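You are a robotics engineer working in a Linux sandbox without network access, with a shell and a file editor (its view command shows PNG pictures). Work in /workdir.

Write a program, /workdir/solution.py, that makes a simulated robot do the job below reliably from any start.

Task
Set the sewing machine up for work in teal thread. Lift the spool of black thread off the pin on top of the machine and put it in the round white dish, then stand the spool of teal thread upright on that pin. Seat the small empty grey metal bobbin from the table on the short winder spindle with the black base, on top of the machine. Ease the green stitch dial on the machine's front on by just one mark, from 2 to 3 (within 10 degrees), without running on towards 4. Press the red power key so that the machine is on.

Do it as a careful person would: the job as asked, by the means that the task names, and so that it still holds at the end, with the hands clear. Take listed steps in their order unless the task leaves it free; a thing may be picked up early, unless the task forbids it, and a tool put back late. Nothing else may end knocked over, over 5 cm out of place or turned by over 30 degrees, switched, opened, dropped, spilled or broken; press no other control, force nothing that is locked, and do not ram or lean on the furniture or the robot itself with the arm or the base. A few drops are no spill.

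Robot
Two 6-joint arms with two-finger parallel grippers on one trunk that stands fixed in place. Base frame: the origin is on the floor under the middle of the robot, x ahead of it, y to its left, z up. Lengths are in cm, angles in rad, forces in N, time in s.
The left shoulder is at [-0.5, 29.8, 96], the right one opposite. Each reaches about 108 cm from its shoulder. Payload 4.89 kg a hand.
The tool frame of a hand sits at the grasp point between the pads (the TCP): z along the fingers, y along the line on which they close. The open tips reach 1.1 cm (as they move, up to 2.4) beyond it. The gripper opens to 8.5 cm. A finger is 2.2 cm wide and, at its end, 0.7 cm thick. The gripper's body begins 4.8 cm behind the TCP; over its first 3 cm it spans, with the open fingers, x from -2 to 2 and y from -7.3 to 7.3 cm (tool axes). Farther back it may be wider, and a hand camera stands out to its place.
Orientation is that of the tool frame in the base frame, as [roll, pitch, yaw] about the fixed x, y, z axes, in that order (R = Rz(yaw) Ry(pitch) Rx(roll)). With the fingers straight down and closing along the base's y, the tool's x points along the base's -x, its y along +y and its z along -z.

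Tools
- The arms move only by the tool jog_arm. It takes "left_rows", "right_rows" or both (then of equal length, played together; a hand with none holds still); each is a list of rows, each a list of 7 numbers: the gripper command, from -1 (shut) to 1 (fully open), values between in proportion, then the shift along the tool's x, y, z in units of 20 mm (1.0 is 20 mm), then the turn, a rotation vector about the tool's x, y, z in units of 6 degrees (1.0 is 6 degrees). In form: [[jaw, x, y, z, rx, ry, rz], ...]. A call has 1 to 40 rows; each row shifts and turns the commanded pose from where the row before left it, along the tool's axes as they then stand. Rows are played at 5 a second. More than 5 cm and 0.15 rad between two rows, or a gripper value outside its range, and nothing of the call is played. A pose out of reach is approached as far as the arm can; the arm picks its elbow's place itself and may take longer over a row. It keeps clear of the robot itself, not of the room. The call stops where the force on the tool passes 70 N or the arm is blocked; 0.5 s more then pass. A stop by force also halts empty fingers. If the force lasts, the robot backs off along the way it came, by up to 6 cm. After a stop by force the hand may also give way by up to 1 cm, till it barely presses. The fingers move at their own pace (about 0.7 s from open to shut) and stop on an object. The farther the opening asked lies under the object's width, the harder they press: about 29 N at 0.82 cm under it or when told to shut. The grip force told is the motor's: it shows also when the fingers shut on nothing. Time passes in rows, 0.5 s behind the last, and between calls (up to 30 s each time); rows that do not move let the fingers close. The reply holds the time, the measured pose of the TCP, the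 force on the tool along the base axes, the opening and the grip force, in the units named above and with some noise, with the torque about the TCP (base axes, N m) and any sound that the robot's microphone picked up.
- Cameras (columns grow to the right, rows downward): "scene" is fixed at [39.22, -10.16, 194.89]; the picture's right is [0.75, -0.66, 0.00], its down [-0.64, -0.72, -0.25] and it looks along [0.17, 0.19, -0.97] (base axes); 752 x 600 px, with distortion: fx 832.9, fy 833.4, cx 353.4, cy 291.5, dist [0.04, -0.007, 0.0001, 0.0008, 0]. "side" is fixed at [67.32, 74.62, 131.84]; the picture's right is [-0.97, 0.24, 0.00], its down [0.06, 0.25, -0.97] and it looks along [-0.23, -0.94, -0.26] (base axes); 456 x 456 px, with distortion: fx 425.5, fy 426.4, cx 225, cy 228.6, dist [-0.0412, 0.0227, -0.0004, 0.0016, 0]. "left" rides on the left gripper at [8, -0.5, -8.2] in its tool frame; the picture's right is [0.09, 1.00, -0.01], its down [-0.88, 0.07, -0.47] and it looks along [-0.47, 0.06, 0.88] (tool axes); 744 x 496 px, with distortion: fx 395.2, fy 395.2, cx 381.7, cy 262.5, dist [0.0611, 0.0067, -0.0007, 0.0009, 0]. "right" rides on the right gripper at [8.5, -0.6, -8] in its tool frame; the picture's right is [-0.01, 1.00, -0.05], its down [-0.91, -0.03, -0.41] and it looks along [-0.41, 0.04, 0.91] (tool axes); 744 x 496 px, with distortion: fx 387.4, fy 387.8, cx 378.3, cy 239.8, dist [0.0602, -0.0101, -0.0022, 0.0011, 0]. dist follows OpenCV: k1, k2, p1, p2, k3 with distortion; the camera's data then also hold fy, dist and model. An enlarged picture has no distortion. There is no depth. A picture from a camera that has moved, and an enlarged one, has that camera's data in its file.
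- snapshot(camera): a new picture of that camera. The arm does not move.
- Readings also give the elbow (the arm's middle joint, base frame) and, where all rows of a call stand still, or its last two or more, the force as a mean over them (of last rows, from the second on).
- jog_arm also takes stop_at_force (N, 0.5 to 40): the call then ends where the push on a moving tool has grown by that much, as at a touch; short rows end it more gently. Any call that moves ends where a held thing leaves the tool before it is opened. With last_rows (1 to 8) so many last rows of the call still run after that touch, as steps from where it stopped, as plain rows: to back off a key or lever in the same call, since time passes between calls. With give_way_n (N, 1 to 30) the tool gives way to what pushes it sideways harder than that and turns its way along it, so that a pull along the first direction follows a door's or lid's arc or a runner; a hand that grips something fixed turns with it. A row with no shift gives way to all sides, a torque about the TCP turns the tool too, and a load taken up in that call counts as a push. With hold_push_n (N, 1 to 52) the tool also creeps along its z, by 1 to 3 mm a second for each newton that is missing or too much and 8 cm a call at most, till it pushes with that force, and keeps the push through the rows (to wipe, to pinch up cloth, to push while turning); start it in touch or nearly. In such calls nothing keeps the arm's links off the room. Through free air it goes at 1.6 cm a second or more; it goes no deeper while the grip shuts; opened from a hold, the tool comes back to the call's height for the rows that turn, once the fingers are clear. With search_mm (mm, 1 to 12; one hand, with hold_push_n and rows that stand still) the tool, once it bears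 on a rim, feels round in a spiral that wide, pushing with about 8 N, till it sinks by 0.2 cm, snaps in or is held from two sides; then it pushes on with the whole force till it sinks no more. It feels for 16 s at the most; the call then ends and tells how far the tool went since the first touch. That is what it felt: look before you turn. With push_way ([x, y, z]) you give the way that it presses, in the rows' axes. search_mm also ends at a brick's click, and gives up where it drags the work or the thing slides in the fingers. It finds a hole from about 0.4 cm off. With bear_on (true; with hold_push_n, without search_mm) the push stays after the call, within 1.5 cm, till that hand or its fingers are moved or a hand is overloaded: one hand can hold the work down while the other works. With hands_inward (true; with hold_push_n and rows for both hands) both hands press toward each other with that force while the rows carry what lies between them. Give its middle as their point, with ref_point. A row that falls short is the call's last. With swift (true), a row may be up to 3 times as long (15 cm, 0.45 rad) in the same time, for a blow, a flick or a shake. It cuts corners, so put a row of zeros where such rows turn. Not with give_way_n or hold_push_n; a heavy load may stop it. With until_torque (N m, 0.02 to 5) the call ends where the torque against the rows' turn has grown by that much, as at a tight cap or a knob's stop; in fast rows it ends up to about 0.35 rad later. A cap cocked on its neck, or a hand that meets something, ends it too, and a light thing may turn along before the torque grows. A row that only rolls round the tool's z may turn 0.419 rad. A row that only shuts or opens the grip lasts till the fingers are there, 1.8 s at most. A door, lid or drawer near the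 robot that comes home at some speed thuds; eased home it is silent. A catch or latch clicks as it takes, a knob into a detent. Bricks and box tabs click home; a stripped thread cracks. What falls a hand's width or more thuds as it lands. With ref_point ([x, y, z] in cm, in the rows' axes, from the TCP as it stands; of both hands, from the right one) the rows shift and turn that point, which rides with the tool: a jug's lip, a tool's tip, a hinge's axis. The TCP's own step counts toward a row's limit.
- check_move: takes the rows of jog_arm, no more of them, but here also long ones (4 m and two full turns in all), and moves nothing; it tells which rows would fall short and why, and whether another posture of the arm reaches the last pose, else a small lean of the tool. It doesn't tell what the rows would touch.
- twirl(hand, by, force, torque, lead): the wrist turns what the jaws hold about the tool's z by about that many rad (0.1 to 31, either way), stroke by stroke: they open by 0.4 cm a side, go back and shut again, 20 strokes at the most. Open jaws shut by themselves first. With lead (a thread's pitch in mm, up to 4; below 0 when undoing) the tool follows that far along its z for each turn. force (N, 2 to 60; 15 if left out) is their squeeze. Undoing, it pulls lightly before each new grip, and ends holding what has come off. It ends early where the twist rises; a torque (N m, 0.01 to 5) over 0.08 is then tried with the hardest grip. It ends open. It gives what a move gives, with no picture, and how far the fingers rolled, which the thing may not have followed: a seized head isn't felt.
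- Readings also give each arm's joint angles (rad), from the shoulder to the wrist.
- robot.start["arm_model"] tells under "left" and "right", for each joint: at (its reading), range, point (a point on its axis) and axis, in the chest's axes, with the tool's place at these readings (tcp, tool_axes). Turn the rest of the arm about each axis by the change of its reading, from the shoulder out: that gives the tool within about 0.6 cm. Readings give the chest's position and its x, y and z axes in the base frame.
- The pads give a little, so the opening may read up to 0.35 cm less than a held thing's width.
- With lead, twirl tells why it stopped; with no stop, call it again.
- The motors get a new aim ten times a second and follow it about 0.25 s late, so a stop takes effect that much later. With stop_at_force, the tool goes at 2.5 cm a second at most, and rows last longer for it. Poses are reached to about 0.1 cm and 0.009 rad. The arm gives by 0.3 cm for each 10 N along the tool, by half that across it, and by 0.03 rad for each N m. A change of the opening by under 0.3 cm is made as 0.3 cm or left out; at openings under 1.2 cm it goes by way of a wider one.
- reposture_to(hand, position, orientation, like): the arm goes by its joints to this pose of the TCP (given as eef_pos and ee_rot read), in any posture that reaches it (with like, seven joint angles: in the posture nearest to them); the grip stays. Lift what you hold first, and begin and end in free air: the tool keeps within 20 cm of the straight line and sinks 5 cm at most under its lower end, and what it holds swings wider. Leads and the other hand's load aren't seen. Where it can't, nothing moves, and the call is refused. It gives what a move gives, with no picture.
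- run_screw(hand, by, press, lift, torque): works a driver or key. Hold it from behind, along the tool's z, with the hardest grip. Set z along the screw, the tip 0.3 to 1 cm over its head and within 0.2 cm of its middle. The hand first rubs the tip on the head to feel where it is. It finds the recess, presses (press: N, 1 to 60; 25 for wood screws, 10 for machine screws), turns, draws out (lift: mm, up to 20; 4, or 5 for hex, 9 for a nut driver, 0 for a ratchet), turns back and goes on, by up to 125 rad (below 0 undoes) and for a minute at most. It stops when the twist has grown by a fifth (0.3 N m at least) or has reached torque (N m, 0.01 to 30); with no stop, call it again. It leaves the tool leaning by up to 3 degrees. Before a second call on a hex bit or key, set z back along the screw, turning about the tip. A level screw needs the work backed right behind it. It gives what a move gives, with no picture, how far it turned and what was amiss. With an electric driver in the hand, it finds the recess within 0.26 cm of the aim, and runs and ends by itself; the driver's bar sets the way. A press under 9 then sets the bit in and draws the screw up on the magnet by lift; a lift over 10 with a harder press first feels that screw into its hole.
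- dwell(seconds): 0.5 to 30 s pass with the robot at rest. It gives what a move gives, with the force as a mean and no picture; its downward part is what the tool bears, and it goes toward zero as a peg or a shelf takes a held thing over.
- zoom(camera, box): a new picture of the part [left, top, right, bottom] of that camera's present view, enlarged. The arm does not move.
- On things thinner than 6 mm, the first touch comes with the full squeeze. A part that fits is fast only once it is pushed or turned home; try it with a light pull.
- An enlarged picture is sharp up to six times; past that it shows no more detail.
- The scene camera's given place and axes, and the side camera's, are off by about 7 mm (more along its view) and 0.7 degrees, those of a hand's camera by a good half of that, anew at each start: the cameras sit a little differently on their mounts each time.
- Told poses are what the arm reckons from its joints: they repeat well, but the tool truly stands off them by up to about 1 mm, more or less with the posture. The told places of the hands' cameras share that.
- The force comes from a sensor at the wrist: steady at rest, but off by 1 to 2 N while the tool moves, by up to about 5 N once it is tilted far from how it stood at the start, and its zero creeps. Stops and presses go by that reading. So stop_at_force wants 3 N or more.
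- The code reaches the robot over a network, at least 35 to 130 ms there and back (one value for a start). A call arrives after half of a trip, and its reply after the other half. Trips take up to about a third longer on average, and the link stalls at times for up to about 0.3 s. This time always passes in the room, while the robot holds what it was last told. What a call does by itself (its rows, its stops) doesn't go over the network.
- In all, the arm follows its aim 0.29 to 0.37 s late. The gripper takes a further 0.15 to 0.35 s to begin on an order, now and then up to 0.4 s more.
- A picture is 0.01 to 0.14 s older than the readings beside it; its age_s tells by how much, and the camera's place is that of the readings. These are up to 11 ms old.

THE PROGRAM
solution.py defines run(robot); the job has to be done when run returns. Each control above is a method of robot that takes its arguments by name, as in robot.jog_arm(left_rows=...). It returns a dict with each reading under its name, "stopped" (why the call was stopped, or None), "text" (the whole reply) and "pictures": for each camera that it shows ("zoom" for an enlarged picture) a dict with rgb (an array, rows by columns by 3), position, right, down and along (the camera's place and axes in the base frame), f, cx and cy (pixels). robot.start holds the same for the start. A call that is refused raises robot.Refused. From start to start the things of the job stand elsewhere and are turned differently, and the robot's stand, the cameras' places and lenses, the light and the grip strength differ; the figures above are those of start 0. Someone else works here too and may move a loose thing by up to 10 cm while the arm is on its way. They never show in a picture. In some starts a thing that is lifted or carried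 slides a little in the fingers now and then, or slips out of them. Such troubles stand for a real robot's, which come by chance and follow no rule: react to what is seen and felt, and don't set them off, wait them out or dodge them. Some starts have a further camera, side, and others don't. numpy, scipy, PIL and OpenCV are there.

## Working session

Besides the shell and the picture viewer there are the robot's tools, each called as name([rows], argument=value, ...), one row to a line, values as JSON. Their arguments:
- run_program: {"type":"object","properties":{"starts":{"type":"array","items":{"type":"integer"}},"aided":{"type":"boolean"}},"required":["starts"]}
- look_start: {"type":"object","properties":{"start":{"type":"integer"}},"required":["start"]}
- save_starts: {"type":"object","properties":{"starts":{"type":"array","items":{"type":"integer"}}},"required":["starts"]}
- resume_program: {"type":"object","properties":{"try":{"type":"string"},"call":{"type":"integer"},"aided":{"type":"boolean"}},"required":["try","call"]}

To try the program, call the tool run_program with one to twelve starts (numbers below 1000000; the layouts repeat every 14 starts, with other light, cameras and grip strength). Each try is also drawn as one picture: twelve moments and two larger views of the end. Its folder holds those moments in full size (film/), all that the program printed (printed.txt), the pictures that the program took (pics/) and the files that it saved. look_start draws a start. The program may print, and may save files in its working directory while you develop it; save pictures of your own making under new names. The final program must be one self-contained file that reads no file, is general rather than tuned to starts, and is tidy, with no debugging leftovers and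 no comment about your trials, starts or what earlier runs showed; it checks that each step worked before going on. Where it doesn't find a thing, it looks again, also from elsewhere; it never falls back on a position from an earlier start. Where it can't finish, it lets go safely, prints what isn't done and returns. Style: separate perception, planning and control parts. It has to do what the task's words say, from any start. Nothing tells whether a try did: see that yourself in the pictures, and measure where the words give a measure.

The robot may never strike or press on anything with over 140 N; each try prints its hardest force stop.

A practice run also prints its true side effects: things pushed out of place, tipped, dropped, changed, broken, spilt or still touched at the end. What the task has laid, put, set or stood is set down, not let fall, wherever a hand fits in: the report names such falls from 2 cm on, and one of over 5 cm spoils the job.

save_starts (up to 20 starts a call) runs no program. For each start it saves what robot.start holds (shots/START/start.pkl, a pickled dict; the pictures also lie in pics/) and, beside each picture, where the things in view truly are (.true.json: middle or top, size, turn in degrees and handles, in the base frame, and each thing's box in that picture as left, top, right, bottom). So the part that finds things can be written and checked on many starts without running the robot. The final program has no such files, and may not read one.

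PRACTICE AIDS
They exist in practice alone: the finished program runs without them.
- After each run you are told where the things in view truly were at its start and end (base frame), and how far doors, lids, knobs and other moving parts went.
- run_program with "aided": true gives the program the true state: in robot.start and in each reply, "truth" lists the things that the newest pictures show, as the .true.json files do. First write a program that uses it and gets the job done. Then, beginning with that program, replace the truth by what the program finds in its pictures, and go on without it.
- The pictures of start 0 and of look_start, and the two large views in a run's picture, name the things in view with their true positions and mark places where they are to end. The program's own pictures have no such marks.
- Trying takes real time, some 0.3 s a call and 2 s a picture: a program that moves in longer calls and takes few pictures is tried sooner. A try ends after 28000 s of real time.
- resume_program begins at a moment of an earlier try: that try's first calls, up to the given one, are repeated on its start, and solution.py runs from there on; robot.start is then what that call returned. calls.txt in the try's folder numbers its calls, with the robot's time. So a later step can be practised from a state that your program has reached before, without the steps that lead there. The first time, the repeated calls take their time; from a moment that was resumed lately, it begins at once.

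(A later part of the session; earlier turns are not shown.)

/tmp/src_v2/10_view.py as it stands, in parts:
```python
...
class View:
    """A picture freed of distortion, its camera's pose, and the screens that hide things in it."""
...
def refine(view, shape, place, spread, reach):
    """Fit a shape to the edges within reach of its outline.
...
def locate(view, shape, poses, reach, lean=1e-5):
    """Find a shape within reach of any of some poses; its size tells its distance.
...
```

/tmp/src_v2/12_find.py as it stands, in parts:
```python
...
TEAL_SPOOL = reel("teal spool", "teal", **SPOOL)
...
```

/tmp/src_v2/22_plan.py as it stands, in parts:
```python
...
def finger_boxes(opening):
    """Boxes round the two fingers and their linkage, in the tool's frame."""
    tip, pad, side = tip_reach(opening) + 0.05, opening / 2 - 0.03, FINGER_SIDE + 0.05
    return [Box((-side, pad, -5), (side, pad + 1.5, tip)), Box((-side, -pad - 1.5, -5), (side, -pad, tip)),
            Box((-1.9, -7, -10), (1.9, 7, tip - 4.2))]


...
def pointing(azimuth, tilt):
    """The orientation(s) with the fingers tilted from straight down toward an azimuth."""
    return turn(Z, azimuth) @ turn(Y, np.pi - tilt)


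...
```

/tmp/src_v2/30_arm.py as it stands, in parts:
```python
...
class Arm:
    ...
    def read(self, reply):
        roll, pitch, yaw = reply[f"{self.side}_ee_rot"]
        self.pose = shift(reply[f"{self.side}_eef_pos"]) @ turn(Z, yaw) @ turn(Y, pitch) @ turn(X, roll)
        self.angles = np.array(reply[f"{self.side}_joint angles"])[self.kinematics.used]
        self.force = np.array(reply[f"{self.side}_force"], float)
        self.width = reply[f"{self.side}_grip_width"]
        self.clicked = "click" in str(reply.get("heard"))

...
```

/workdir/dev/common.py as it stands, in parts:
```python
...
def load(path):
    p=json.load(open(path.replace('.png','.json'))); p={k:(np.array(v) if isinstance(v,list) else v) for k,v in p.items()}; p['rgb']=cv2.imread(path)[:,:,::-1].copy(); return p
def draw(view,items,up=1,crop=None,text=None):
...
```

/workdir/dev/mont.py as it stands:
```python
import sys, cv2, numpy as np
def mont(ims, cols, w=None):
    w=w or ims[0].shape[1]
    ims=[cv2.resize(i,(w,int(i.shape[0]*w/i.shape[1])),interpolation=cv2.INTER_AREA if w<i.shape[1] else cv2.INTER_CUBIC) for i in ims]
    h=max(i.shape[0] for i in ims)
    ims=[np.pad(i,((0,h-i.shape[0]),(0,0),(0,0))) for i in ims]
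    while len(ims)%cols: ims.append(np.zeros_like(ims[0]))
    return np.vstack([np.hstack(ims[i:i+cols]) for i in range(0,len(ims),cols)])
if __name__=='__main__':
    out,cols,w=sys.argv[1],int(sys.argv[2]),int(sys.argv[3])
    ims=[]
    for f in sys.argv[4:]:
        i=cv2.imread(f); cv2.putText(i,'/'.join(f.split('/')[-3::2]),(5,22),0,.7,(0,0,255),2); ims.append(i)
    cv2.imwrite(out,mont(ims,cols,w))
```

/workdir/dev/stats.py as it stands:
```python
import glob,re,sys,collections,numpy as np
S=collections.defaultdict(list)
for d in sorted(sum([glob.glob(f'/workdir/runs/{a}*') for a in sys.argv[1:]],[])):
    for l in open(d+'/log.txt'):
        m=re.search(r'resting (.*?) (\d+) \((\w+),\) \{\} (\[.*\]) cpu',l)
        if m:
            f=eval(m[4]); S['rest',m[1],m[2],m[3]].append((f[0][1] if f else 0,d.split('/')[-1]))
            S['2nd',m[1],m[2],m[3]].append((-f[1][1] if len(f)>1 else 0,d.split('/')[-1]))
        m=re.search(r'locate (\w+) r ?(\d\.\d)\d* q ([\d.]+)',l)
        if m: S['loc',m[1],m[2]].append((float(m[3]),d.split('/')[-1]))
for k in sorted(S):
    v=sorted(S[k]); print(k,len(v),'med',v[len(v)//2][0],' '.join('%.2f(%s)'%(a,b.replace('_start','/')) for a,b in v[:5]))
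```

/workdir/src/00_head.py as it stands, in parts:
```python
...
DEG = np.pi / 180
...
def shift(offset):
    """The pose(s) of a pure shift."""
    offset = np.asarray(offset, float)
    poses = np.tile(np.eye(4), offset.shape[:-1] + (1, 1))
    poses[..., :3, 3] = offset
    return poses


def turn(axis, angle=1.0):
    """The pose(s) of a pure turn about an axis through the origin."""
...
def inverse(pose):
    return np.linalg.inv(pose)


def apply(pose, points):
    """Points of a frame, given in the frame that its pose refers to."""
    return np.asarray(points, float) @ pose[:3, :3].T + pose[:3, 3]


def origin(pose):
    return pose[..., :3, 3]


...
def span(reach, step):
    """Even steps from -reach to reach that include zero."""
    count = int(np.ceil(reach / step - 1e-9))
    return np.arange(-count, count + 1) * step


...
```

run_program(starts=[207,221,235,200,201,202,203,204,205,206,208,209])

```text
start 207: the program ran to its end; ended at 247 s after 152 calls; force stops 0; side effects: none; picture: runs/017_start207/film.png
truly, at the start (base frame, cm): spool of thread middle [77.3, 8.9, 109.3], turned -93.0 degrees; sorting dish top [46.5, 11.6, 79.8], turned 165.0 degrees; spool of thread middle [67.9, -10.8, 81.6], turned 100.0 degrees; spool pin top [77.3, 8.9, 106.7], turned -93.0 degrees; empty bobbin middle [57.3, 15.0, 79.7], turned 45.0 degrees; bobbin winder spindle top [74.3, 1.0, 106.6], turned -93.0 degrees; stitch length dial middle [67.4, 1.2, 99.9], turned to -30.0 degrees (shut -90.0, open 90.0); sewing machine power key middle [67.5, -1.9, 91.3], slid to -0.0 (shut 0.0, open 0.3); take-up lever middle [71.7, 24.9, 104.7], slid to 0.01 (shut 0.0, open 5.0); bobbin winder middle [74.3, 1.0, 106.6], slid to 0.0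 (shut 0.0, open 1.2)
truly, at the end (base frame, cm): spool of thread middle [46.7, 11.7, 82.3], turned -78.0 degrees; sorting dish top [46.5, 11.6, 79.8], turned 165.0 degrees; spool of thread middle [77.3, 8.9, 109.3], turned 79.0 degrees; spool pin top [77.3, 8.9, 106.7], turned -93.0 degrees; empty bobbin middle [74.3, 1.0, 107.2], turned 44.0 degrees; bobbin winder spindle top [74.3, 1.0, 106.6], turned -93.0 degrees; stitch length dial middle [67.4, 1.2, 99.9], turned to 30.1 degrees (shut -90.0, open 90.0); sewing machine power key middle [67.5, -1.9, 91.3], slid to -0.0 (shut 0.0, open 0.3)
truly, parts that move: stitch length dial turns from -90 (shut) to 90 (open) degrees: -30 at the start, -30 to 30.1 on the way, 30.1 at the end; sewing machine power key slides from 0 (shut) to 3 (open) mm: -0 at the start, -0 to 2.6 on the way, -0 at the end; take-up lever slides from 0 (shut) to 50 (open) mm: 0.1 at the start, 0.1 to 0.1 on the way, 0.1 at the end; bobbin winder slides from 0 (shut) to 12 (open) mm: 0 at the start, 0 to 0 on the way, 0 at the end; handwheel turns from 0 (shut) to 360 (open) degrees: -0 at the start, -0 to -0 on the way, 0 at the end; reverse key slides from 0 (shut) to 3 (open) mm: -0 at the start, -0 to -0 on the way, -0 at the end; sew key slides from 0 (shut) to 3 (open) mm: -0 at the start, -0 to -0 on the way, -0 at the end; presser foot lever turns from 0 (shut) to 50 (open) degrees: -0 at the start, -0 to -0 on the way, -0 at the end
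The machine is set up and on.
calls 152 time 247.3 cpu 31

start 221: the program ran to its end; ended at 248 s after 151 calls; force stops 0; side effects: none; picture: runs/017_start221/film.png
truly, at the start (base frame, cm): spool of thread middle [77.3, 8.9, 109.3], turned -93.0 degrees; sorting dish top [46.5, 11.6, 79.8], turned 165.0 degrees; spool of thread middle [68.0, -10.8, 81.6], turned 100.0 degrees; spool pin top [77.3, 8.9, 106.7], turned -93.0 degrees; empty bobbin middle [57.3, 15.0, 79.7], turned 45.0 degrees; bobbin winder spindle top [74.3, 1.1, 106.6], turned -93.0 degrees; stitch length dial middle [67.4, 1.3, 99.9], turned to -30.0 degrees (shut -90.0, open 90.0); sewing machine power key middle [67.5, -1.9, 91.3], slid to -0.0 (shut 0.0, open 0.3)
truly, at the end (base frame, cm): spool of thread middle [46.4, 11.6, 82.3], turned -83.0 degrees; sorting dish top [46.5, 11.6, 79.8], turned 165.0 degrees; spool of thread middle [77.2, 8.9, 109.3], turned 74.0 degrees; spool pin top [77.3, 8.9, 106.7], turned -93.0 degrees; empty bobbin middle [74.3, 1.0, 107.2], turned 27.0 degrees; bobbin winder spindle top [74.3, 1.0, 106.6], turned -93.0 degrees; stitch length dial middle [67.4, 1.3, 99.9], turned to 29.8 degrees (shut -90.0, open 90.0); sewing machine power key middle [67.5, -1.9, 91.3], slid to -0.0 (shut 0.0, open 0.3)
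truly, parts that move: stitch length dial turns from -90 (shut) to 90 (open) degrees: -30 at the start, -30.8 to 29.8 on the way, 29.8 at the end; sewing machine power key slides from 0 (shut) to 3 (open) mm: -0 at the start, -0 to 2.1 on the way, -0 at the end; bobbin winder slides from 0 (shut) to 12 (open) mm: 0 at the start, 0 to 0.5 on the way, 0.5 at the end; handwheel turns from 0 (shut) to 360 (open) degrees: -0 at the start, -0 to -0 on the way, -0 at the end; take-up lever slides from 0 (shut) to 50 (open) mm: 0.1 at the start, 0.1 to 0.1 on the way, 0.1 at the end; reverse key slides from 0 (shut) to 3 (open) mm: -0 at the start, -0 to -0 on the way, -0 at the end; sew key slides from 0 (shut) to 3 (open) mm: -0 at the start, -0 to -0 on the way, -0 at the end; spring catch of the winder spindle slides from 0 (shut) to 2 (open) mm: 0 at the start, 0 to 0 on the way, 0 at the end
The machine is set up and on.
calls 151 time 248.0 cpu 29

start 235: the program ran to its end; ended at 250 s after 153 calls; force stops 0; side effects: none; picture: runs/017_start235/film.png
truly, at the start (base frame, cm): spool of thread middle [77.3, 8.9, 109.3], turned -93.0 degrees; sorting dish top [46.5, 11.6, 79.8], turned 165.0 degrees; spool of thread middle [67.9, -10.8, 81.6], turned 100.0 degrees; spool pin top [77.3, 8.9, 106.7], turned -93.0 degrees; empty bobbin middle [57.3, 15.0, 79.7], turned 45.0 degrees; bobbin winder spindle top [74.3, 1.0, 106.6], turned -93.0 degrees; stitch length dial middle [67.4, 1.2, 99.9], turned to -30.0 degrees (shut -90.0, open 90.0); sewing machine power key middle [67.5, -1.9, 91.3], slid to -0.0 (shut 0.0, open 0.3); take-up lever middle [71.7, 24.9, 104.7], slid to 0.01 (shut 0.0, open 5.0); bobbin winder middle [74.3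, 1.0, 106.6], slid to 0.0 (shut 0.0, open 1.2)
truly, at the end (base frame, cm): spool of thread middle [46.4, 11.5, 82.3], turned -89.0 degrees; sorting dish top [46.5, 11.6, 79.8], turned 165.0 degrees; spool of thread middle [77.2, 8.8, 109.3], turned 84.0 degrees; spool pin top [77.3, 8.9, 106.7], turned -93.0 degrees; empty bobbin middle [74.3, 1.0, 107.2], turned 33.0 degrees; bobbin winder spindle top [74.3, 1.0, 106.6], turned -93.0 degrees; stitch length dial middle [67.4, 1.2, 99.9], turned to 30.3 degrees (shut -90.0, open 90.0); sewing machine power key middle [67.5, -1.9, 91.3], slid to -0.0 (shut 0.0, open 0.3)
truly, parts that move: stitch length dial turns from -90 (shut) to 90 (open) degrees: -30 at the start, -30.5 to 30.3 on the way, 30.3 at the end; sewing machine power key slides from 0 (shut) to 3 (open) mm: -0 at the start, -0 to 2.2 on the way, -0 at the end; take-up lever slides from 0 (shut) to 50 (open) mm: 0.1 at the start, 0.1 to 0.1 on the way, 0.1 at the end; bobbin winder slides from 0 (shut) to 12 (open) mm: 0 at the start, 0 to 0.9 on the way, 0.4 at the end; handwheel turns from 0 (shut) to 360 (open) degrees: -0 at the start, -0 to -0 on the way, 0 at the end; reverse key slides from 0 (shut) to 3 (open) mm: -0 at the start, -0 to -0 on the way, -0 at the end; sew key slides from 0 (shut) to 3 (open) mm: -0 at the start, -0 to -0 on the way, -0 at the end; presser foot lever turns from 0 (shut) to 50 (open) degrees: -0 at the start, -0 to -0 on the way, -0 at the end
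The machine is set up and on.
calls 153 time 250.4 cpu 28

start 200: the program ran to its end; ended at 288 s after 156 calls; force stops 0; side effects: none; picture: runs/017_start200/film.png
truly, at the start (base frame, cm): spool of thread middle [71.8, 4.7, 109.3], turned -97.0 degrees; sorting dish top [49.5, -1.2, 79.9], turned -111.0 degrees; spool of thread middle [79.9, -5.0, 81.7], turned 121.0 degrees; spool pin top [71.8, 4.7, 106.8], turned -97.0 degrees; empty bobbin middle [41.4, 14.1, 79.8], turned 119.0 degrees; bobbin winder spindle top [68.3, -2.9, 106.7], turned -97.0 degrees; stitch length dial middle [61.4, -2.3, 100.0], turned to -30.0 degrees (shut -90.0, open 90.0); sewing machine power key middle [61.3, -5.4, 91.4], slid to -0.0 (shut 0.0, open 0.3); bobbin winder middle [68.3, -2.9, 106.7], slid to 0.0 (shut 0.0, open 1.2); take-up lever middle [67.2, 21.1, 104.8], slid to 0.01 (shut 0.0, open 5.0); handwheel middle [67.7, -10.6, 100.7], turned to -0.0 degrees (shut 0.0, open 360.0); reverse key middle [61.7, -2.2, 91.4], slid to -0.0 (shut 0.0, open 0.3)
truly, at the end (base frame, cm): spool of thread middle [49.6, -1.2, 82.4], turned -97.0 degrees; sorting dish top [49.5, -1.2, 79.9], turned -111.0 degrees; spool of thread middle [71.8, 4.8, 109.3], turned 21.0 degrees; spool pin top [71.8, 4.7, 106.8], turned -97.0 degrees; empty bobbin middle [68.3, -2.9, 107.2], turned 90.0 degrees; bobbin winder spindle top [68.3, -2.9, 106.7], turned -97.0 degrees; stitch length dial middle [61.4, -2.3, 100.0], turned to 30.0 degrees (shut -90.0, open 90.0); sewing machine power key middle [61.3, -5.4, 91.4], slid to -0.0 (shut 0.0, open 0.3); take-up lever middle [67.2, 21.1, 104.8], slid to 0.01 (shut 0.0, open 5.0)
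truly, parts that move: stitch length dial turns from -90 (shut) to 90 (open) degrees: -30 at the start, -30.8 to 30 on the way, 30 at the end; sewing machine power key slides from 0 (shut) to 3 (open) mm: -0 at the start, -0 to 2.2 on the way, -0 at the end; bobbin winder slides from 0 (shut) to 12 (open) mm: 0 at the start, 0 to 0.7 on the way, 0 at the end; take-up lever slides from 0 (shut) to 50 (open) mm: 0.1 at the start, 0.1 to 0.1 on the way, 0.1 at the end; handwheel turns from 0 (shut) to 360 (open) degrees: -0 at the start, -0 to -0 on the way, 0 at the end; reverse key slides from 0 (shut) to 3 (open) mm: -0 at the start, -0 to -0 on the way, -0 at the end; sew key slides from 0 (shut) to 3 (open) mm: -0 at the start, -0 to -0 on the way, -0 at the end; spring catch of the winder spindle slides from 0 (shut) to 2 (open) mm: 0 at the start, 0 to 1 on the way, 1 at the end
The machine is set up and on.
calls 156 time 288.1 cpu 32

start 201: the program ran to its end; ended at 248 s after 152 calls; force stops 0; side effects: none; picture: runs/017_start201/film.png
truly, at the start (base frame, cm): spool of thread middle [75.6, 9.4, 109.8], turned -91.0 degrees; sorting dish top [46.4, 1.7, 80.4], turned 132.0 degrees; spool of thread middle [67.8, -16.7, 82.2], turned 73.0 degrees; spool pin top [75.6, 9.4, 107.3], turned -91.0 degrees; empty bobbin middle [43.9, 16.4, 80.3], turned -137.0 degrees; bobbin winder spindle top [72.9, 1.4, 107.1], turned -91.0 degrees; stitch length dial middle [66.0, 1.4, 100.5], turned to -30.0 degrees (shut -90.0, open 90.0); sewing machine power key middle [66.2, -1.7, 91.9], slid to -0.0 (shut 0.0, open 0.3); take-up lever middle [69.4, 25.2, 105.3], slid to 0.01 (shut 0.0, open 5.0)
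truly, at the end (base frame, cm): spool of thread middle [46.4, 1.7, 82.9], turned -90.0 degrees; sorting dish top [46.4, 1.7, 80.4], turned 132.0 degrees; spool of thread middle [75.7, 9.4, 109.8], turned 88.0 degrees; spool pin top [75.6, 9.4, 107.3], turned -91.0 degrees; empty bobbin middle [72.9, 1.4, 107.7], turned -157.0 degrees; bobbin winder spindle top [72.9, 1.4, 107.1], turned -91.0 degrees; stitch length dial middle [66.0, 1.4, 100.5], turned to 30.1 degrees (shut -90.0, open 90.0); sewing machine power key middle [66.2, -1.7, 91.9], slid to -0.0 (shut 0.0, open 0.3); take-up lever middle [69.4, 25.2, 105.3], slid to 0.01 (shut 0.0, open 5.0)
truly, parts that move: stitch length dial turns from -90 (shut) to 90 (open) degrees: -30 at the start, -30 to 30.1 on the way, 30.1 at the end; sewing machine power key slides from 0 (shut) to 3 (open) mm: -0 at the start, -0 to 2.5 on the way, -0 at the end; take-up lever slides from 0 (shut) to 50 (open) mm: 0.1 at the start, 0.1 to 0.1 on the way, 0.1 at the end; bobbin winder slides from 0 (shut) to 12 (open) mm: 0 at the start, 0 to 0.3 on the way, 0.3 at the end; handwheel turns from 0 (shut) to 360 (open) degrees: -0 at the start, -0 to -0 on the way, -0 at the end; reverse key slides from 0 (shut) to 3 (open) mm: -0 at the start, -0 to -0 on the way, -0 at the end; sew key slides from 0 (shut) to 3 (open) mm: -0 at the start, -0 to -0 on the way, -0 at the end; spring catch of the winder spindle slides from 0 (shut) to 2 (open) mm: 0 at the start, 0 to 1.3 on the way, 0.9 at the end
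The machine is set up and on.
calls 152 time 248.4 cpu 30

start 202: the program ran to its end; ended at 251 s after 152 calls; force stops 0; side effects: none; picture: runs/017_start202/film.png
truly, at the start (base frame, cm): spool of thread middle [71.1, 10.3, 110.0], turned -89.0 degrees; sorting dish top [43.8, 4.6, 80.6], turned -64.0 degrees; spool of thread middle [57.1, -1.3, 82.4], turned 166.0 degrees; spool pin top [71.1, 10.3, 107.5], turned -89.0 degrees; empty bobbin middle [38.5, -7.2, 80.5], turned -18.0 degrees; bobbin winder spindle top [68.7, 2.2, 107.3], turned -89.0 degrees; stitch length dial middle [61.7, 1.9, 100.7], turned to -30.0 degrees (shut -90.0, open 90.0); sewing machine power key middle [62.1, -1.2, 92.1], slid to -0.0 (shut 0.0, open 0.3); take-up lever middle [64.3, 25.8, 105.5], slid to 0.01 (shut 0.0, open 5.0); bobbin winder middle [68.7, 2.2, 107.3], slid to 0.0 (shut 0.0, open 1.2)
truly, at the end (base frame, cm): spool of thread middle [43.3, 4.3, 83.1], turned -79.0 degrees; sorting dish top [43.8, 4.6, 80.6], turned -64.0 degrees; spool of thread middle [70.9, 10.3, 110.0], turned -177.0 degrees; spool pin top [71.1, 10.3, 107.5], turned -89.0 degrees; empty bobbin middle [68.7, 2.2, 107.9], turned -18.0 degrees; bobbin winder spindle top [68.7, 2.2, 107.3], turned -89.0 degrees; stitch length dial middle [61.7, 1.9, 100.7], turned to 30.2 degrees (shut -90.0, open 90.0); sewing machine power key middle [62.1, -1.2, 92.1], slid to -0.0 (shut 0.0, open 0.3); take-up lever middle [64.3, 25.8, 105.5], slid to 0.01 (shut 0.0, open 5.0)
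truly, parts that move: stitch length dial turns from -90 (shut) to 90 (open) degrees: -30 at the start, -30.1 to 30.2 on the way, 30.2 at the end; sewing machine power key slides from 0 (shut) to 3 (open) mm: -0 at the start, -0 to 2.2 on the way, -0 at the end; take-up lever slides from 0 (shut) to 50 (open) mm: 0.1 at the start, 0.1 to 0.1 on the way, 0.1 at the end; bobbin winder slides from 0 (shut) to 12 (open) mm: 0 at the start, 0 to 0.2 on the way, 0.2 at the end; handwheel turns from 0 (shut) to 360 (open) degrees: -0 at the start, -0 to -0 on the way, -0 at the end; reverse key slides from 0 (shut) to 3 (open) mm: -0 at the start, -0 to -0 on the way, -0 at the end; sew key slides from 0 (shut) to 3 (open) mm: -0 at the start, -0 to -0 on the way, -0 at the end; spring catch of the winder spindle slides from 0 (shut) to 2 (open) mm: 0 at the start, 0 to 0 on the way, 0 at the end
The machine is set up and on.
calls 152 time 250.6 cpu 29

start 203: the program ran to its end; ended at 287 s after 178 calls; force stops 0; side effects: none; picture: runs/017_start203/film.png
truly, at the start (base frame, cm): spool of thread middle [61.3, 3.7, 110.2], turned -91.0 degrees; sorting dish top [35.5, -0.8, 80.8], turned 72.0 degrees; spool of thread middle [45.5, -5.4, 82.6], turned 137.0 degrees; spool pin top [61.3, 3.7, 107.7], turned -91.0 degrees; empty bobbin middle [27.9, 6.3, 80.7], turned 16.0 degrees; bobbin winder spindle top [58.7, -4.2, 107.5], turned -91.0 degrees; stitch length dial middle [51.7, -4.3, 100.9], turned to -30.0 degrees (shut -90.0, open 90.0); sewing machine power key middle [52.0, -7.5, 92.3], slid to -0.0 (shut 0.0, open 0.3); take-up lever middle [55.0, 19.5, 105.7], slid to 0.01 (shut 0.0, open 5.0); bobbin winder middle [58.7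, -4.2, 107.5], slid to 0.0 (shut 0.0, open 1.2); handwheel middle [58.9, -11.9, 101.6], turned to -0.0 degrees (shut 0.0, open 360.0); presser foot lever middle [60.4, 13.7, 94.6], turned to -0.0 degrees (shut 0.0, open 50.0); reverse key middle [52.1, -4.3, 92.3], slid to -0.0 (shut 0.0, open 0.3); sew key middle [52.1, -1.3, 92.3], slid to -0.0 (shut 0.0, open 0.3); sewing machine middle [58.8, 8.8, 96.4], turned -91.0 degrees
truly, at the end (base frame, cm): spool of thread middle [35.6, -0.8, 83.3], turned -87.0 degrees; sorting dish top [35.5, -0.8, 80.8], turned 72.0 degrees; spool of thread middle [61.4, 3.7, 110.2], turned 147.0 degrees; spool pin top [61.3, 3.7, 107.7], turned -91.0 degrees; empty bobbin middle [58.7, -4.3, 108.1], turned 18.0 degrees; bobbin winder spindle top [58.7, -4.2, 107.5], turned -91.0 degrees; stitch length dial middle [51.7, -4.3, 100.9], turned to 29.9 degrees (shut -90.0, open 90.0); sewing machine power key middle [52.0, -7.5, 92.3], slid to -0.0 (shut 0.0, open 0.3); take-up lever middle [55.0, 19.5, 105.7], slid to 0.01 (shut 0.0, open 5.0)
truly, parts that move: stitch length dial turns from -90 (shut) to 90 (open) degrees: -30 at the start, -30.5 to 29.9 on the way, 29.9 at the end; sewing machine power key slides from 0 (shut) to 3 (open) mm: -0 at the start, -0 to 2.5 on the way, -0 at the end; take-up lever slides from 0 (shut) to 50 (open) mm: 0.1 at the start, 0.1 to 0.1 on the way, 0.1 at the end; bobbin winder slides from 0 (shut) to 12 (open) mm: 0 at the start, 0 to 0 on the way, 0 at the end; handwheel turns from 0 (shut) to 360 (open) degrees: -0 at the start, -0 to -0 on the way, -0 at the end; presser foot lever turns from 0 (shut) to 50 (open) degrees: -0 at the start, -0 to -0 on the way, -0 at the end; reverse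 key slides from 0 (shut) to 3 (open) mm: -0 at the start, -0 to -0 on the way, -0 at the end; sew key slides from 0 (shut) to 3 (open) mm: -0 at the start, -0 to -0 on the way, -0 at the end
Trying again: the teal spool caught on the spool pin.
Trying again: the bobbin is no longer where it was.
The machine is set up and on.
calls 178 time 287.3 cpu 34

start 204: the program ran to its end; ended at 254 s after 153 calls; force stops 0; side effects: none; picture: runs/017_start204/film.png
truly, at the start (base frame, cm): spool of thread middle [70.2, 19.0, 110.7], turned -83.0 degrees; sorting dish top [40.6, 6.4, 81.3], turned 64.0 degrees; spool of thread middle [51.7, -5.0, 83.1], turned -176.0 degrees; spool pin top [70.2, 19.0, 108.2], turned -83.0 degrees; empty bobbin middle [49.5, 18.0, 81.2], turned -105.0 degrees; bobbin winder spindle top [68.6, 10.8, 108.0], turned -83.0 degrees; stitch length dial middle [61.7, 9.7, 101.4], turned to -30.0 degrees (shut -90.0, open 90.0); sewing machine power key middle [62.5, 6.7, 92.8], slid to -0.0 (shut 0.0, open 0.3); take-up lever middle [61.8, 33.8, 106.2], slid to 0.01 (shut 0.0, open 5.0); bobbin winder middle [68.6, 10.8, 108.0], slid to 0.0 (shut 0.0, open 1.2); sew key middle [61.7, 12.8, 92.8], slid to -0.0 (shut 0.0, open 0.3); presser foot lever middle [68.0, 28.8, 95.1], turned to -0.0 degrees (shut 0.0, open 50.0); reverse key middle [62.1, 9.9, 92.8], slid to -0.0 (shut 0.0, open 0.3); sewing machine middle [67.1, 23.7, 96.9], turned -83.0 degrees
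truly, at the end (base frame, cm): spool of thread middle [40.4, 6.2, 83.8], turned -85.0 degrees; sorting dish top [40.6, 6.4, 81.3], turned 64.0 degrees; spool of thread middle [70.1, 19.1, 110.7], turned -166.0 degrees; spool pin top [70.2, 19.0, 108.2], turned -83.0 degrees; empty bobbin middle [68.7, 10.7, 108.6], turned -84.0 degrees; bobbin winder spindle top [68.6, 10.8, 108.0], turned -83.0 degrees; stitch length dial middle [61.7, 9.7, 101.4], turned to 30.0 degrees (shut -90.0, open 90.0); sewing machine power key middle [62.5, 6.7, 92.8], slid to -0.0 (shut 0.0, open 0.3); take-up lever middle [61.8, 33.8, 106.2], slid to 0.01 (shut 0.0, open 5.0)
truly, parts that move: stitch length dial turns from -90 (shut) to 90 (open) degrees: -30 at the start, -30 to 30 on the way, 30 at the end; sewing machine power key slides from 0 (shut) to 3 (open) mm: -0 at the start, -0 to 2.2 on the way, -0 at the end; take-up lever slides from 0 (shut) to 50 (open) mm: 0.1 at the start, 0.1 to 0.1 on the way, 0.1 at the end; bobbin winder slides from 0 (shut) to 12 (open) mm: 0 at the start, 0 to 0 on the way, 0 at the end; sew key slides from 0 (shut) to 3 (open) mm: -0 at the start, -0 to -0 on the way, -0 at the end; presser foot lever turns from 0 (shut) to 50 (open) degrees: -0 at the start, -0 to -0 on the way, -0 at the end; reverse key slides from 0 (shut) to 3 (open) mm: -0 at the start, -0 to -0 on the way, -0 at the end; handwheel turns from 0 (shut) to 360 (open) degrees: -0 at the start, -0 to -0 on the way, -0 at the end
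The machine is set up and on.
calls 153 time 253.5 cpu 29

start 205: the program ran to its end; ended at 244 s after 153 calls; force stops 0; side effects: none; picture: runs/017_start205/film.png
truly, at the start (base frame, cm): spool of thread middle [78.0, 7.2, 111.1], turned -92.0 degrees; sorting dish top [56.1, 1.6, 81.7], turned -60.0 degrees; spool of thread middle [63.4, -13.2, 83.5], turned 171.0 degrees; spool pin top [78.0, 7.2, 108.6], turned -92.0 degrees; empty bobbin middle [47.1, 14.0, 81.6], turned -119.0 degrees; bobbin winder spindle top [75.3, -0.7, 108.4], turned -92.0 degrees; stitch length dial middle [68.3, -0.7, 101.8], turned to -30.0 degrees (shut -90.0, open 90.0); sewing machine power key middle [68.5, -3.8, 93.2], slid to -0.0 (shut 0.0, open 0.3); take-up lever middle [72.0, 23.0, 106.6], slid to 0.01 (shut 0.0, open 5.0)
truly, at the end (base frame, cm): spool of thread middle [56.0, 1.5, 84.2], turned -91.0 degrees; sorting dish top [56.1, 1.6, 81.7], turned -60.0 degrees; spool of thread middle [77.9, 7.2, 111.1], turned -166.0 degrees; spool pin top [78.0, 7.2, 108.6], turned -92.0 degrees; empty bobbin middle [75.2, -0.8, 109.0], turned -129.0 degrees; bobbin winder spindle top [75.3, -0.7, 108.4], turned -92.0 degrees; stitch length dial middle [68.3, -0.7, 101.8], turned to 30.2 degrees (shut -90.0, open 90.0); sewing machine power key middle [68.5, -3.8, 93.2], slid to -0.0 (shut 0.0, open 0.3)
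truly, parts that move: stitch length dial turns from -90 (shut) to 90 (open) degrees: -30 at the start, -30.1 to 30.2 on the way, 30.2 at the end; sewing machine power key slides from 0 (shut) to 3 (open) mm: -0 at the start, -0 to 2.5 on the way, -0 at the end; take-up lever slides from 0 (shut) to 50 (open) mm: 0.1 at the start, 0.1 to 0.1 on the way, 0.1 at the end; bobbin winder slides from 0 (shut) to 12 (open) mm: 0 at the start, 0 to 0 on the way, 0 at the end; handwheel turns from 0 (shut) to 360 (open) degrees: -0 at the start, -0 to -0 on the way, -0 at the end; reverse key slides from 0 (shut) to 3 (open) mm: -0 at the start, -0 to -0 on the way, -0 at the end; sew key slides from 0 (shut) to 3 (open) mm: -0 at the start, -0 to -0 on the way, -0 at the end; presser foot lever turns from 0 (shut) to 50 (open) degrees: -0 at the start, -0 to -0 on the way, -0 at the end
The machine is set up and on.
calls 153 time 244.4 cpu 29

start 206: the program ran to its end; ended at 242 s after 151 calls; force stops 0; side effects: none; picture: runs/017_start206/film.png
truly, at the start (base frame, cm): spool of thread middle [72.8, 11.2, 110.0], turned -91.0 degrees; sorting dish top [43.0, 12.7, 80.6], turned -178.0 degrees; spool of thread middle [46.8, 0.2, 82.4], turned 45.0 degrees; spool pin top [72.8, 11.2, 107.5], turned -91.0 degrees; empty bobbin middle [54.0, 16.5, 80.4], turned -156.0 degrees; bobbin winder spindle top [70.2, 3.2, 107.3], turned -91.0 degrees; stitch length dial middle [63.2, 3.1, 100.7], turned to -30.0 degrees (shut -90.0, open 90.0); sewing machine power key middle [63.5, 0.0, 92.1], slid to -0.0 (shut 0.0, open 0.3); bobbin winder middle [70.2, 3.2, 107.3], slid to 0.0 (shut 0.0, open 1.2); handwheel middle [70.4, -4.5, 101.4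], turned to -0.0 degrees (shut 0.0, open 360.0); take-up lever middle [66.4, 26.9, 105.5], slid to 0.01 (shut 0.0, open 5.0)
truly, at the end (base frame, cm): spool of thread middle [43.0, 12.7, 83.1], turned -93.0 degrees; sorting dish top [43.0, 12.7, 80.6], turned -178.0 degrees; spool of thread middle [72.9, 11.3, 110.0], turned 43.0 degrees; spool pin top [72.8, 11.2, 107.5], turned -91.0 degrees; empty bobbin middle [70.2, 3.2, 107.9], turned -163.0 degrees; bobbin winder spindle top [70.2, 3.2, 107.3], turned -91.0 degrees; stitch length dial middle [63.2, 3.1, 100.7], turned to 30.0 degrees (shut -90.0, open 90.0); sewing machine power key middle [63.5, 0.0, 92.1], slid to -0.0 (shut 0.0, open 0.3); take-up lever middle [66.4, 26.9, 105.5], slid to 0.01 (shut 0.0, open 5.0)
truly, parts that move: stitch length dial turns from -90 (shut) to 90 (open) degrees: -30 at the start, -30 to 30 on the way, 30 at the end; sewing machine power key slides from 0 (shut) to 3 (open) mm: -0 at the start, -0 to 2 on the way, -0 at the end; bobbin winder slides from 0 (shut) to 12 (open) mm: 0 at the start, 0 to 0 on the way, 0 at the end; handwheel turns from 0 (shut) to 360 (open) degrees: -0 at the start, -0 to -0 on the way, -0 at the end; take-up lever slides from 0 (shut) to 50 (open) mm: 0.1 at the start, 0.1 to 0.1 on the way, 0.1 at the end; reverse key slides from 0 (shut) to 3 (open) mm: -0 at the start, -0 to -0 on the way, -0 at the end; sew key slides from 0 (shut) to 3 (open) mm: -0 at the start, -0 to -0 on the way, -0 at the end; spring catch of the winder spindle slides from 0 (shut) to 2 (open) mm: 0 at the start, 0 to 1.4 on the way, 1 at the end
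The machine is set up and on.
calls 151 time 241.7 cpu 30

start 208: the program ran to its end; ended at 239 s after 151 calls; force stops 0; side effects: none; picture: runs/017_start208/film.png
truly, at the start (base frame, cm): spool of thread middle [72.4, 4.0, 110.2], turned -90.0 degrees; sorting dish top [49.4, -4.4, 80.8], turned 124.0 degrees; spool of thread middle [50.7, -16.0, 82.6], turned -84.0 degrees; spool pin top [72.4, 4.0, 107.7], turned -90.0 degrees; empty bobbin middle [38.7, -4.9, 80.7], turned 161.0 degrees; bobbin winder spindle top [69.9, -4.0, 107.5], turned -90.0 degrees; stitch length dial middle [62.9, -4.1, 100.9], turned to -30.0 degrees (shut -90.0, open 90.0); sewing machine power key middle [63.2, -7.2, 92.3], slid to -0.0 (shut 0.0, open 0.3); take-up lever middle [66.1, 19.7, 105.7], slid to 0.01 (shut 0.0, open 5.0); bobbin winder middle [69.9, -4.0, 107.5], slid to 0.0 (shut 0.0, open 1.2)
truly, at the end (base frame, cm): spool of thread middle [49.4, -4.4, 83.3], turned -88.0 degrees; sorting dish top [49.4, -4.4, 80.8], turned 124.0 degrees; spool of thread middle [72.5, 4.0, 110.2], turned -82.0 degrees; spool pin top [72.4, 4.0, 107.7], turned -90.0 degrees; empty bobbin middle [69.9, -4.0, 108.1], turned 173.0 degrees; bobbin winder spindle top [69.9, -4.0, 107.5], turned -90.0 degrees; stitch length dial middle [62.9, -4.1, 100.9], turned to 30.1 degrees (shut -90.0, open 90.0); sewing machine power key middle [63.2, -7.2, 92.3], slid to -0.0 (shut 0.0, open 0.3)
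truly, parts that move: stitch length dial turns from -90 (shut) to 90 (open) degrees: -30 at the start, -31.1 to 30.1 on the way, 30.1 at the end; sewing machine power key slides from 0 (shut) to 3 (open) mm: -0 at the start, -0 to 2.1 on the way, -0 at the end; take-up lever slides from 0 (shut) to 50 (open) mm: 0.1 at the start, 0.1 to 0.1 on the way, 0.1 at the end; bobbin winder slides from 0 (shut) to 12 (open) mm: 0 at the start, 0 to 0.1 on the way, 0.1 at the end; handwheel turns from 0 (shut) to 360 (open) degrees: -0 at the start, -0 to -0 on the way, -0 at the end; reverse key slides from 0 (shut) to 3 (open) mm: -0 at the start, -0 to -0 on the way, -0 at the end; sew key slides from 0 (shut) to 3 (open) mm: -0 at the start, -0 to -0 on the way, -0 at the end; spring catch of the winder spindle slides from 0 (shut) to 2 (open) mm: 0 at the start, 0 to 0 on the way, 0 at the end
The machine is set up and on.
calls 151 time 239.0 cpu 29

start 209: the program ran to its end; ended at 254 s after 151 calls; force stops 0; side effects: none; picture: runs/017_start209/film.png
truly, at the start (base frame, cm): spool of thread middle [72.4, 7.6, 109.6], turned -95.0 degrees; sorting dish top [47.5, -0.9, 80.2], turned -17.0 degrees; spool of thread middle [55.3, -14.0, 82.0], turned 100.0 degrees; spool pin top [72.4, 7.6, 107.1], turned -95.0 degrees; empty bobbin middle [40.1, 14.2, 80.1], turned -136.0 degrees; bobbin winder spindle top [69.3, -0.2, 107.0], turned -95.0 degrees; stitch length dial middle [62.3, 0.2, 100.3], turned to -30.0 degrees (shut -90.0, open 90.0); sewing machine power key middle [62.4, -3.0, 91.7], slid to -0.0 (shut 0.0, open 0.3); take-up lever middle [67.2, 23.7, 105.1], slid to 0.01 (shut 0.0, open 5.0); bobbin winder middle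 [69.3, -0.2, 107.0], slid to 0.0 (shut 0.0, open 1.2); handwheel middle [69.0, -7.9, 101.0], turned to -0.0 degrees (shut 0.0, open 360.0)
truly, at the end (base frame, cm): spool of thread middle [47.4, -1.0, 82.7], turned -94.0 degrees; sorting dish top [47.5, -0.9, 80.2], turned -17.0 degrees; spool of thread middle [72.4, 7.6, 109.6], turned 108.0 degrees; spool pin top [72.4, 7.6, 107.1], turned -95.0 degrees; empty bobbin middle [69.3, -0.3, 107.5], turned -155.0 degrees; bobbin winder spindle top [69.3, -0.2, 107.0], turned -95.0 degrees; stitch length dial middle [62.3, 0.2, 100.3], turned to 30.3 degrees (shut -90.0, open 90.0); sewing machine power key middle [62.4, -3.0, 91.7], slid to -0.0 (shut 0.0, open 0.3)
truly, parts that move: stitch length dial turns from -90 (shut) to 90 (open) degrees: -30 at the start, -30.4 to 30.3 on the way, 30.3 at the end; sewing machine power key slides from 0 (shut) to 3 (open) mm: -0 at the start, -0 to 2.7 on the way, -0 at the end; take-up lever slides from 0 (shut) to 50 (open) mm: 0.1 at the start, 0.1 to 0.1 on the way, 0.1 at the end; bobbin winder slides from 0 (shut) to 12 (open) mm: 0 at the start, 0 to 0.1 on the way, 0.1 at the end; handwheel turns from 0 (shut) to 360 (open) degrees: -0 at the start, -0 to -0 on the way, -0 at the end; reverse key slides from 0 (shut) to 3 (open) mm: -0 at the start, -0 to -0 on the way, -0 at the end; sew key slides from 0 (shut) to 3 (open) mm: -0 at the start, -0 to -0 on the way, -0 at the end; presser foot lever turns from 0 (shut) to 50 (open) degrees: -0 at the start, -0 to -0 on the way, -0 at the end
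The machine is set up and on.
calls 151 time 254.4 cpu 30
```

```bash
cd /workdir/runs && n=$(grep -n "caught on" 017_start203/log.txt | head -1 | cut -d: -f1); sed -n "$((n-15)),$((n+22))p" 017_start203/log.txt | cut -c1-170; cd ../dev; python stats.py 017 | cut -c1-200
```

```text
[64] pick set_opening 2   [44.81 -5.64 85.84] err [-0.01  0.    0.02] az20 tilt29 F [0.9 0.9 1.2] w 3.08
[65] leaving_by move 6   [44.8  -5.64 93.32] err [-0.01 -0.02 -0.01] az19 tilt29 F [0.8 1.2 0.4] w 3.08
[66] travel sweep 20   [ 60.67   3.25 120.93] err [-0.02 -0.13  0.04] az30 tilt30 F [1.  0.9 0.5] w 3.08
[67]   locate sight r1.680 q 0.92 [ 61.27   3.7  107.84] d [-0.01 -0.01  0.06] lean 0.00
[68]   locate sight_load r1.543 q 0.64 [ 61.67   3.87 117.6 ] d [ 0.41  0.26 -0.22] lean 1.79
[69] thread_onto move 4   [ 60.38   3.15 119.17] err [-0.03 -0.02  0.02] az30 tilt28 F [0.5 1.  0.6] w 3.08
[70] thread_onto move 2   [ 60.38   3.15 118.76] err [-0.03 -0.02 -0.04] az30 tilt28 F [1.  0.4 0.3] w 3.08
[71] nudge move 2   [ 60.37   3.15 118.66] err [-0.01  0.   -0.  ] az30 tilt28 F [1.  0.6 0.5] w 3.08
[72] nudge move 2   [ 60.39   3.16 118.55] err [ 0.02  0.01 -0.01] az30 tilt28 F [1.3 0.8 0.4] w 3.08
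[73] nudge move 2   [ 60.39   3.16 118.52] err [0.   0.   0.07] az30 tilt28 F [1.  0.8 1.4] w 3.08
[74] nudge move 2   [ 60.38   3.16 118.52] err [-0.01  0.    0.1 ] az30 tilt28 F [1.6 1.  3. ] w 3.08
[75] nudge move 2   [ 60.39   3.17 118.52] err [0.01 0.01 0.1 ] az30 tilt28 F [ 0.  -0.6  4.8] w 3.08
[76] nudge move 2   [ 60.35   3.15 118.51] err [-0.03 -0.01  0.09] az30 tilt28 F [2.2 0.9 7.3] w 3.08
[77] nudge move 2   [ 60.35   3.16 118.51] err [-0.01  0.01  0.1 ] az29 tilt28 F [ 0.9 -0.4  8.8] w 3.08
[78] nudge move 2   [ 60.34   3.16 118.51] err [-0.01  0.    0.1 ] az29 tilt28 F [ 0.7 -0.5 10.7] w 3.08
[78] TROUBLE the teal spool caught on the spool pin
[79] leaving_by move 3   [ 60.47   3.18 120.62] err [ 0.06  0.01 -0.53] az30 tilt27 F [0.7 0.9 0.2] w 3.08
[80] travel sweep 3   [ 60.47   3.18 121.11] err [ 0.06  0.01 -0.04] az30 tilt28 F [1.  1.  0.1] w 3.08
[81]   locate sight r1.680 q 0.95 [ 61.26   3.68 107.85] d [-0.04 -0.05  0.08] lean 0.00
[82]   locate sight_load r1.543 q 0.70 [ 60.97   3.5  117.89] d [-0.41 -0.25  0.14] lean 1.75
[83] thread_onto move 4   [ 60.68   3.4  119.03] err [-0.05  0.03  0.05] az29 tilt29 F [1.2 0.5 0.5] w 3.08
[84] thread_onto move 2   [ 60.73   3.32 118.61] err [ 0.   -0.05 -0.02] az30 tilt30 F [0.8 1.3 0.7] w 3.08
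[85] nudge move 2   [ 60.76   3.32 118.51] err [0.03 0.   0.  ] az30 tilt30 F [1.2 0.8 0.5] w 3.08
[86] nudge move 2   [ 60.74   3.33 118.39] err [-0.02  0.01 -0.02] az30 tilt30 F [1.2 1.  0.8] w 3.08
[87] nudge move 2   [ 60.73   3.35 118.3 ] err [-0.01  0.02  0.01] az30 tilt30 F [1.1 1.1 0.9] w 3.08
[88] nudge move 2   [ 60.73   3.33 118.19] err [ 0.   -0.02 -0.01] az30 tilt30 F [1.2 1.  0.6] w 3.08
[89] nudge move 2   [ 60.75   3.35 118.11] err [0.02 0.02 0.02] az30 tilt30 F [1.  0.9 1.1] w 3.08
[90] nudge move 2   [ 60.74   3.34 117.97] err [-0.01 -0.01 -0.04] az30 tilt29 F [0.8 1.2 1. ] w 3.08
[91] nudge move 2   [ 60.77   3.34 117.87] err [0.03 0.   0.  ] az30 tilt29 F [0.7 1.  0.6] w 3.08
[92] nudge move 2   [ 60.76   3.35 117.77] err [-0.01  0.01 -0.  ] az30 tilt29 F [0.9 1.  0.5] w 3.08
[93] nudge move 2   [ 60.74   3.33 117.67] err [-0.02 -0.02  0.  ] az30 tilt29 F [0.9 0.8 0.6] w 3.08
[94] nudge move 2   [ 60.75   3.33 117.55] err [ 0.01  0.   -0.02] az30 tilt29 F [1.  1.  0.5] w 3.08
[95] nudge move 2   [ 60.75   3.37 117.45] err [0.   0.04 0.  ] az30 tilt29 F [1.1 1.  0.6] w 3.08
[96] thread_onto feel 9 {'stop_at_force': 10.0}  [ 60.77   3.37 114.03] err [0.02 0.   0.05] az30 tilt30 F [0.7 0.5 0.7] w 3.08
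[97]      * jog_arm {'stopped': 'stopped in row 14 (right hand): the force on the tool changed by as much as was asked; the'}
[97] thread_onto feel 21 {'stop_at_force': 10.0} STOP [ 60.74   3.36 113.49] err [-0.03 -0.01  1.51] az29 tilt30 F [1.6 1.3 1.8] w 3.08
[98] release set_opening 2   [ 60.73   3.36 113.49] err [-0.01  0.    0.  ] az29 tilt30 F [1.1 0.7 1.1] w 4.97
[99] leaving_by move 6   [ 60.81   3.29 120.98] err [ 0.08 -0.08 -0.  ] az29 tilt29 F [1.  0.9 0.4] w 4.97
('2nd', 'black spool', '13', 'False') 12 med -0.17 -0.43(017/200) -0.21(017/221) -0.20(017/203) -0.19(017/208) -0.18(017/201)
('2nd', 'bobbin', '13', 'False') 26 med -0.24 -0.37(017/204) -0.30(017/203) -0.29(017/203) -0.29(017/221) -0.28(017/201)
('2nd', 'bobbin', '40', 'False') 12 med -0.48 -0.57(017/202) -0.55(017/201) -0.54(017/205) -0.51(017/204) -0.49(017/221)
('2nd', 'dish', '13', 'False') 12 med -0.35 -0.61(017/221) -0.48(017/200) -0.47(017/205) -0.47(017/206) -0.42(017/209)
('2nd', 'dish', '2', 'False') 24 med 0 -0.45(017/205) -0.40(017/206) -0.34(017/205) 0.00(017/200) 0.00(017/200)
('2nd', 'dish', '40', 'False') 12 med -0.52 -0.61(017/201) -0.58(017/203) -0.58(017/221) -0.56(017/206) -0.56(017/208)
('2nd', 'teal spool', '13', 'False') 24 med -0.05 -0.25(017/221) -0.16(017/202) -0.16(017/209) -0.15(017/204) -0.15(017/206)
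('2nd', 'teal spool', '40', 'False') 16 med -0.29 -0.39(017/208) -0.37(017/204) -0.36(017/206) -0.34(017/202) -0.32(017/203)
('loc', 'confirm', '1.0') 26 med 0.95 0.08(017/203) 0.85(017/206) 0.87(017/206) 0.88(017/204) 0.90(017/208)
('loc', 'confirm', '1.5') 48 med 0.86 0.66(017/221) 0.68(017/208) 0.74(017/204) 0.79(017/202) 0.81(017/203)
('loc', 'is_still_there', '1.0') 12 med 0.89 0.84(017/235) 0.85(017/205) 0.86(017/206) 0.87(017/204) 0.87(017/207)
('loc', 'is_still_there', '1.5') 24 med 0.86 0.62(017/203) 0.74(017/206) 0.74(017/208) 0.77(017/207) 0.79(017/209)
('loc', 'place', '1.0') 12 med 0.87 0.81(017/202) 0.82(017/235) 0.84(017/203) 0.84(017/204) 0.85(017/208)
('loc', 'place', '1.5') 24 med 0.87 0.73(017/204) 0.78(017/203) 0.79(017/208) 0.81(017/209) 0.82(017/205)
('loc', 'sight', '0.9') 12 med 0.8 0.73(017/204) 0.74(017/221) 0.76(017/206) 0.76(017/207) 0.77(017/203)
('loc', 'sight', '1.1') 12 med 0.94 0.84(017/204) 0.84(017/208) 0.87(017/203) 0.89(017/202) 0.90(017/205)
('loc', 'sight', '1.6') 13 med 0.94 0.91(017/235) 0.92(017/203) 0.92(017/204) 0.92(017/206) 0.94(017/202)
('loc', 'sight', '2.4') 24 med 0.99 0.84(017/206) 0.87(017/206) 0.97(017/202) 0.97(017/204) 0.97(017/205)
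('loc', 'sight_load', '1.0') 12 med 0.85 0.77(017/206) 0.81(017/235) 0.82(017/204) 0.82(017/207) 0.83(017/208)
('loc', 'sight_load', '1.5') 25 med 0.84 0.64(017/203) 0.69(017/202) 0.70(017/203) 0.78(017/206) 0.79(017/235)
('loc', 'sight_machine_top', '1.1') 72 med 0.87 0.67(017/204) 0.70(017/204) 0.71(017/204) 0.74(017/201) 0.75(017/203)
('loc', 'sight_machine_top', '1.5') 72 med 0.85 0.76(017/203) 0.77(017/208) 0.79(017/208) 0.80(017/200) 0.80(017/206)
('loc', 'spot', '1.0') 26 med 0.95 0.80(017/204) 0.82(017/204) 0.85(017/206) 0.90(017/203) 0.91(017/200)
('loc', 'spot', '1.5') 36 med 0.88 0.79(017/203) 0.82(017/206) 0.83(017/205) 0.84(017/200) 0.84(017/203)
('rest', 'black spool', '13', 'False') 12 med 0.78 0.66(017/203) 0.69(017/221) 0.71(017/235) 0.74(017/204) 0.74(017/206)
('rest', 'bobbin', '13', 'False') 26 med 0.89 0.73(017/206) 0.79(017/235) 0.80(017/203) 0.80(017/206) 0.81(017/235)
('rest', 'bobbin', '40', 'False') 12 med 0.79 0.61(017/235) 0.69(017/201) 0.73(017/207) 0.75(017/206) 0.77(017/204)
('rest', 'dish', '13', 'False') 12 med 0.98 0.79(017/221) 0.87(017/204) 0.91(017/206) 0.94(017/203) 0.95(017/201)
('rest', 'dish', '2', 'False') 24 med 0.96 0.56(017/204) 0.59(017/221) 0.76(017/207) 0.78(017/202) 0.85(017/205)
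('rest', 'dish', '40', 'False') 12 med 0.98 0.79(017/209) 0.84(017/221) 0.87(017/204) 0.89(017/206) 0.90(017/207)
('rest', 'teal spool', '13', 'False') 24 med 0.72 0.65(017/206) 0.67(017/204) 0.68(017/206) 0.69(017/205) 0.69(017/207)
('rest', 'teal spool', '40', 'False') 16 med 0.68 0.17(017/209) 0.34(017/207) 0.36(017/200) 0.38(017/206) 0.55(017/200)
```

```bash
cd /workdir/dev && ls ../runs/017_start203/pics | sed -n '60,80p' | tr '\n' ' '; cat > t12.py <<'EOF'
from common import *
import re
run='../runs/017_start203/'
calls=[l.split() for l in open(run+'calls.txt')]
pics=sorted(glob.glob(run+'pics/*zoom.png')); zs=[int(c[0]) for c in calls if c[3]=='zoom']; print(len(pics),len(zs))
p=load(pics[zs.index(68)]); 
C=np.eye(4)
for m in re.finditer(r'correction \[(.*)\] \[(.*)\]',open(run+'log.txt').read()): C=C@shift(np.array(m[1].split(),float))@turn(np.array(m[2].split(),float)*DEG)
tool=shift((60.67,3.25,120.93))@pointing(30*DEG,30*DEG)
v=View(p,C,[(tool,b) for b in finger_boxes(3.08)])
pose=shift(np.array((61.67,3.87,117.6))-(0.41,.26,-.22))@turn(Z,30*DEG)
shape=TEAL_SPOOL.shape; grip=inverse(tool)@pose
pinch=shift(apply(grip,shape.high*Z)); sw=pinch@turn(Y,np.array(sorted(span(36,6),key=abs))*DEG)@inverse(pinch)
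f=locate(v,shape,tool@sw@grip,1.0,.2); print(f.quality,origin(f.pose-pose))
g=refine(v,shape,lambda x: shift(x[:3])@pose@turn((*x[3:],0)),(1,1,1,.2,.2),.31); print(g.quality,origin(g.pose-pose))
bad=shift((0.41,.26,-.22))@pose
cv2.imwrite('m1.png',np.hstack([draw(v,[(shape,q)],crop=3.4) for q in (bad,f.pose,g.pose)]))
EOF
python t12.py
```

```text
057_zoom.png 058_zoom.json 058_zoom.png 067_zoom.json 067_zoom.png 068_zoom.json 068_zoom.png 070_zoom.json 070_zoom.png 071_zoom.json 071_zoom.png 074_zoom.json 074_zoom.png 079_zoom.json 079_zoom.png 084_zoom.json 084_zoom.png 085_zoom.json 085_zoom.png 101_zoom.json 101_zoom.png 55 55
0.8492063492063492 [ 0.033  0.078 -0.098]
0.8492063492063492 [ 0.033  0.078 -0.098]
```

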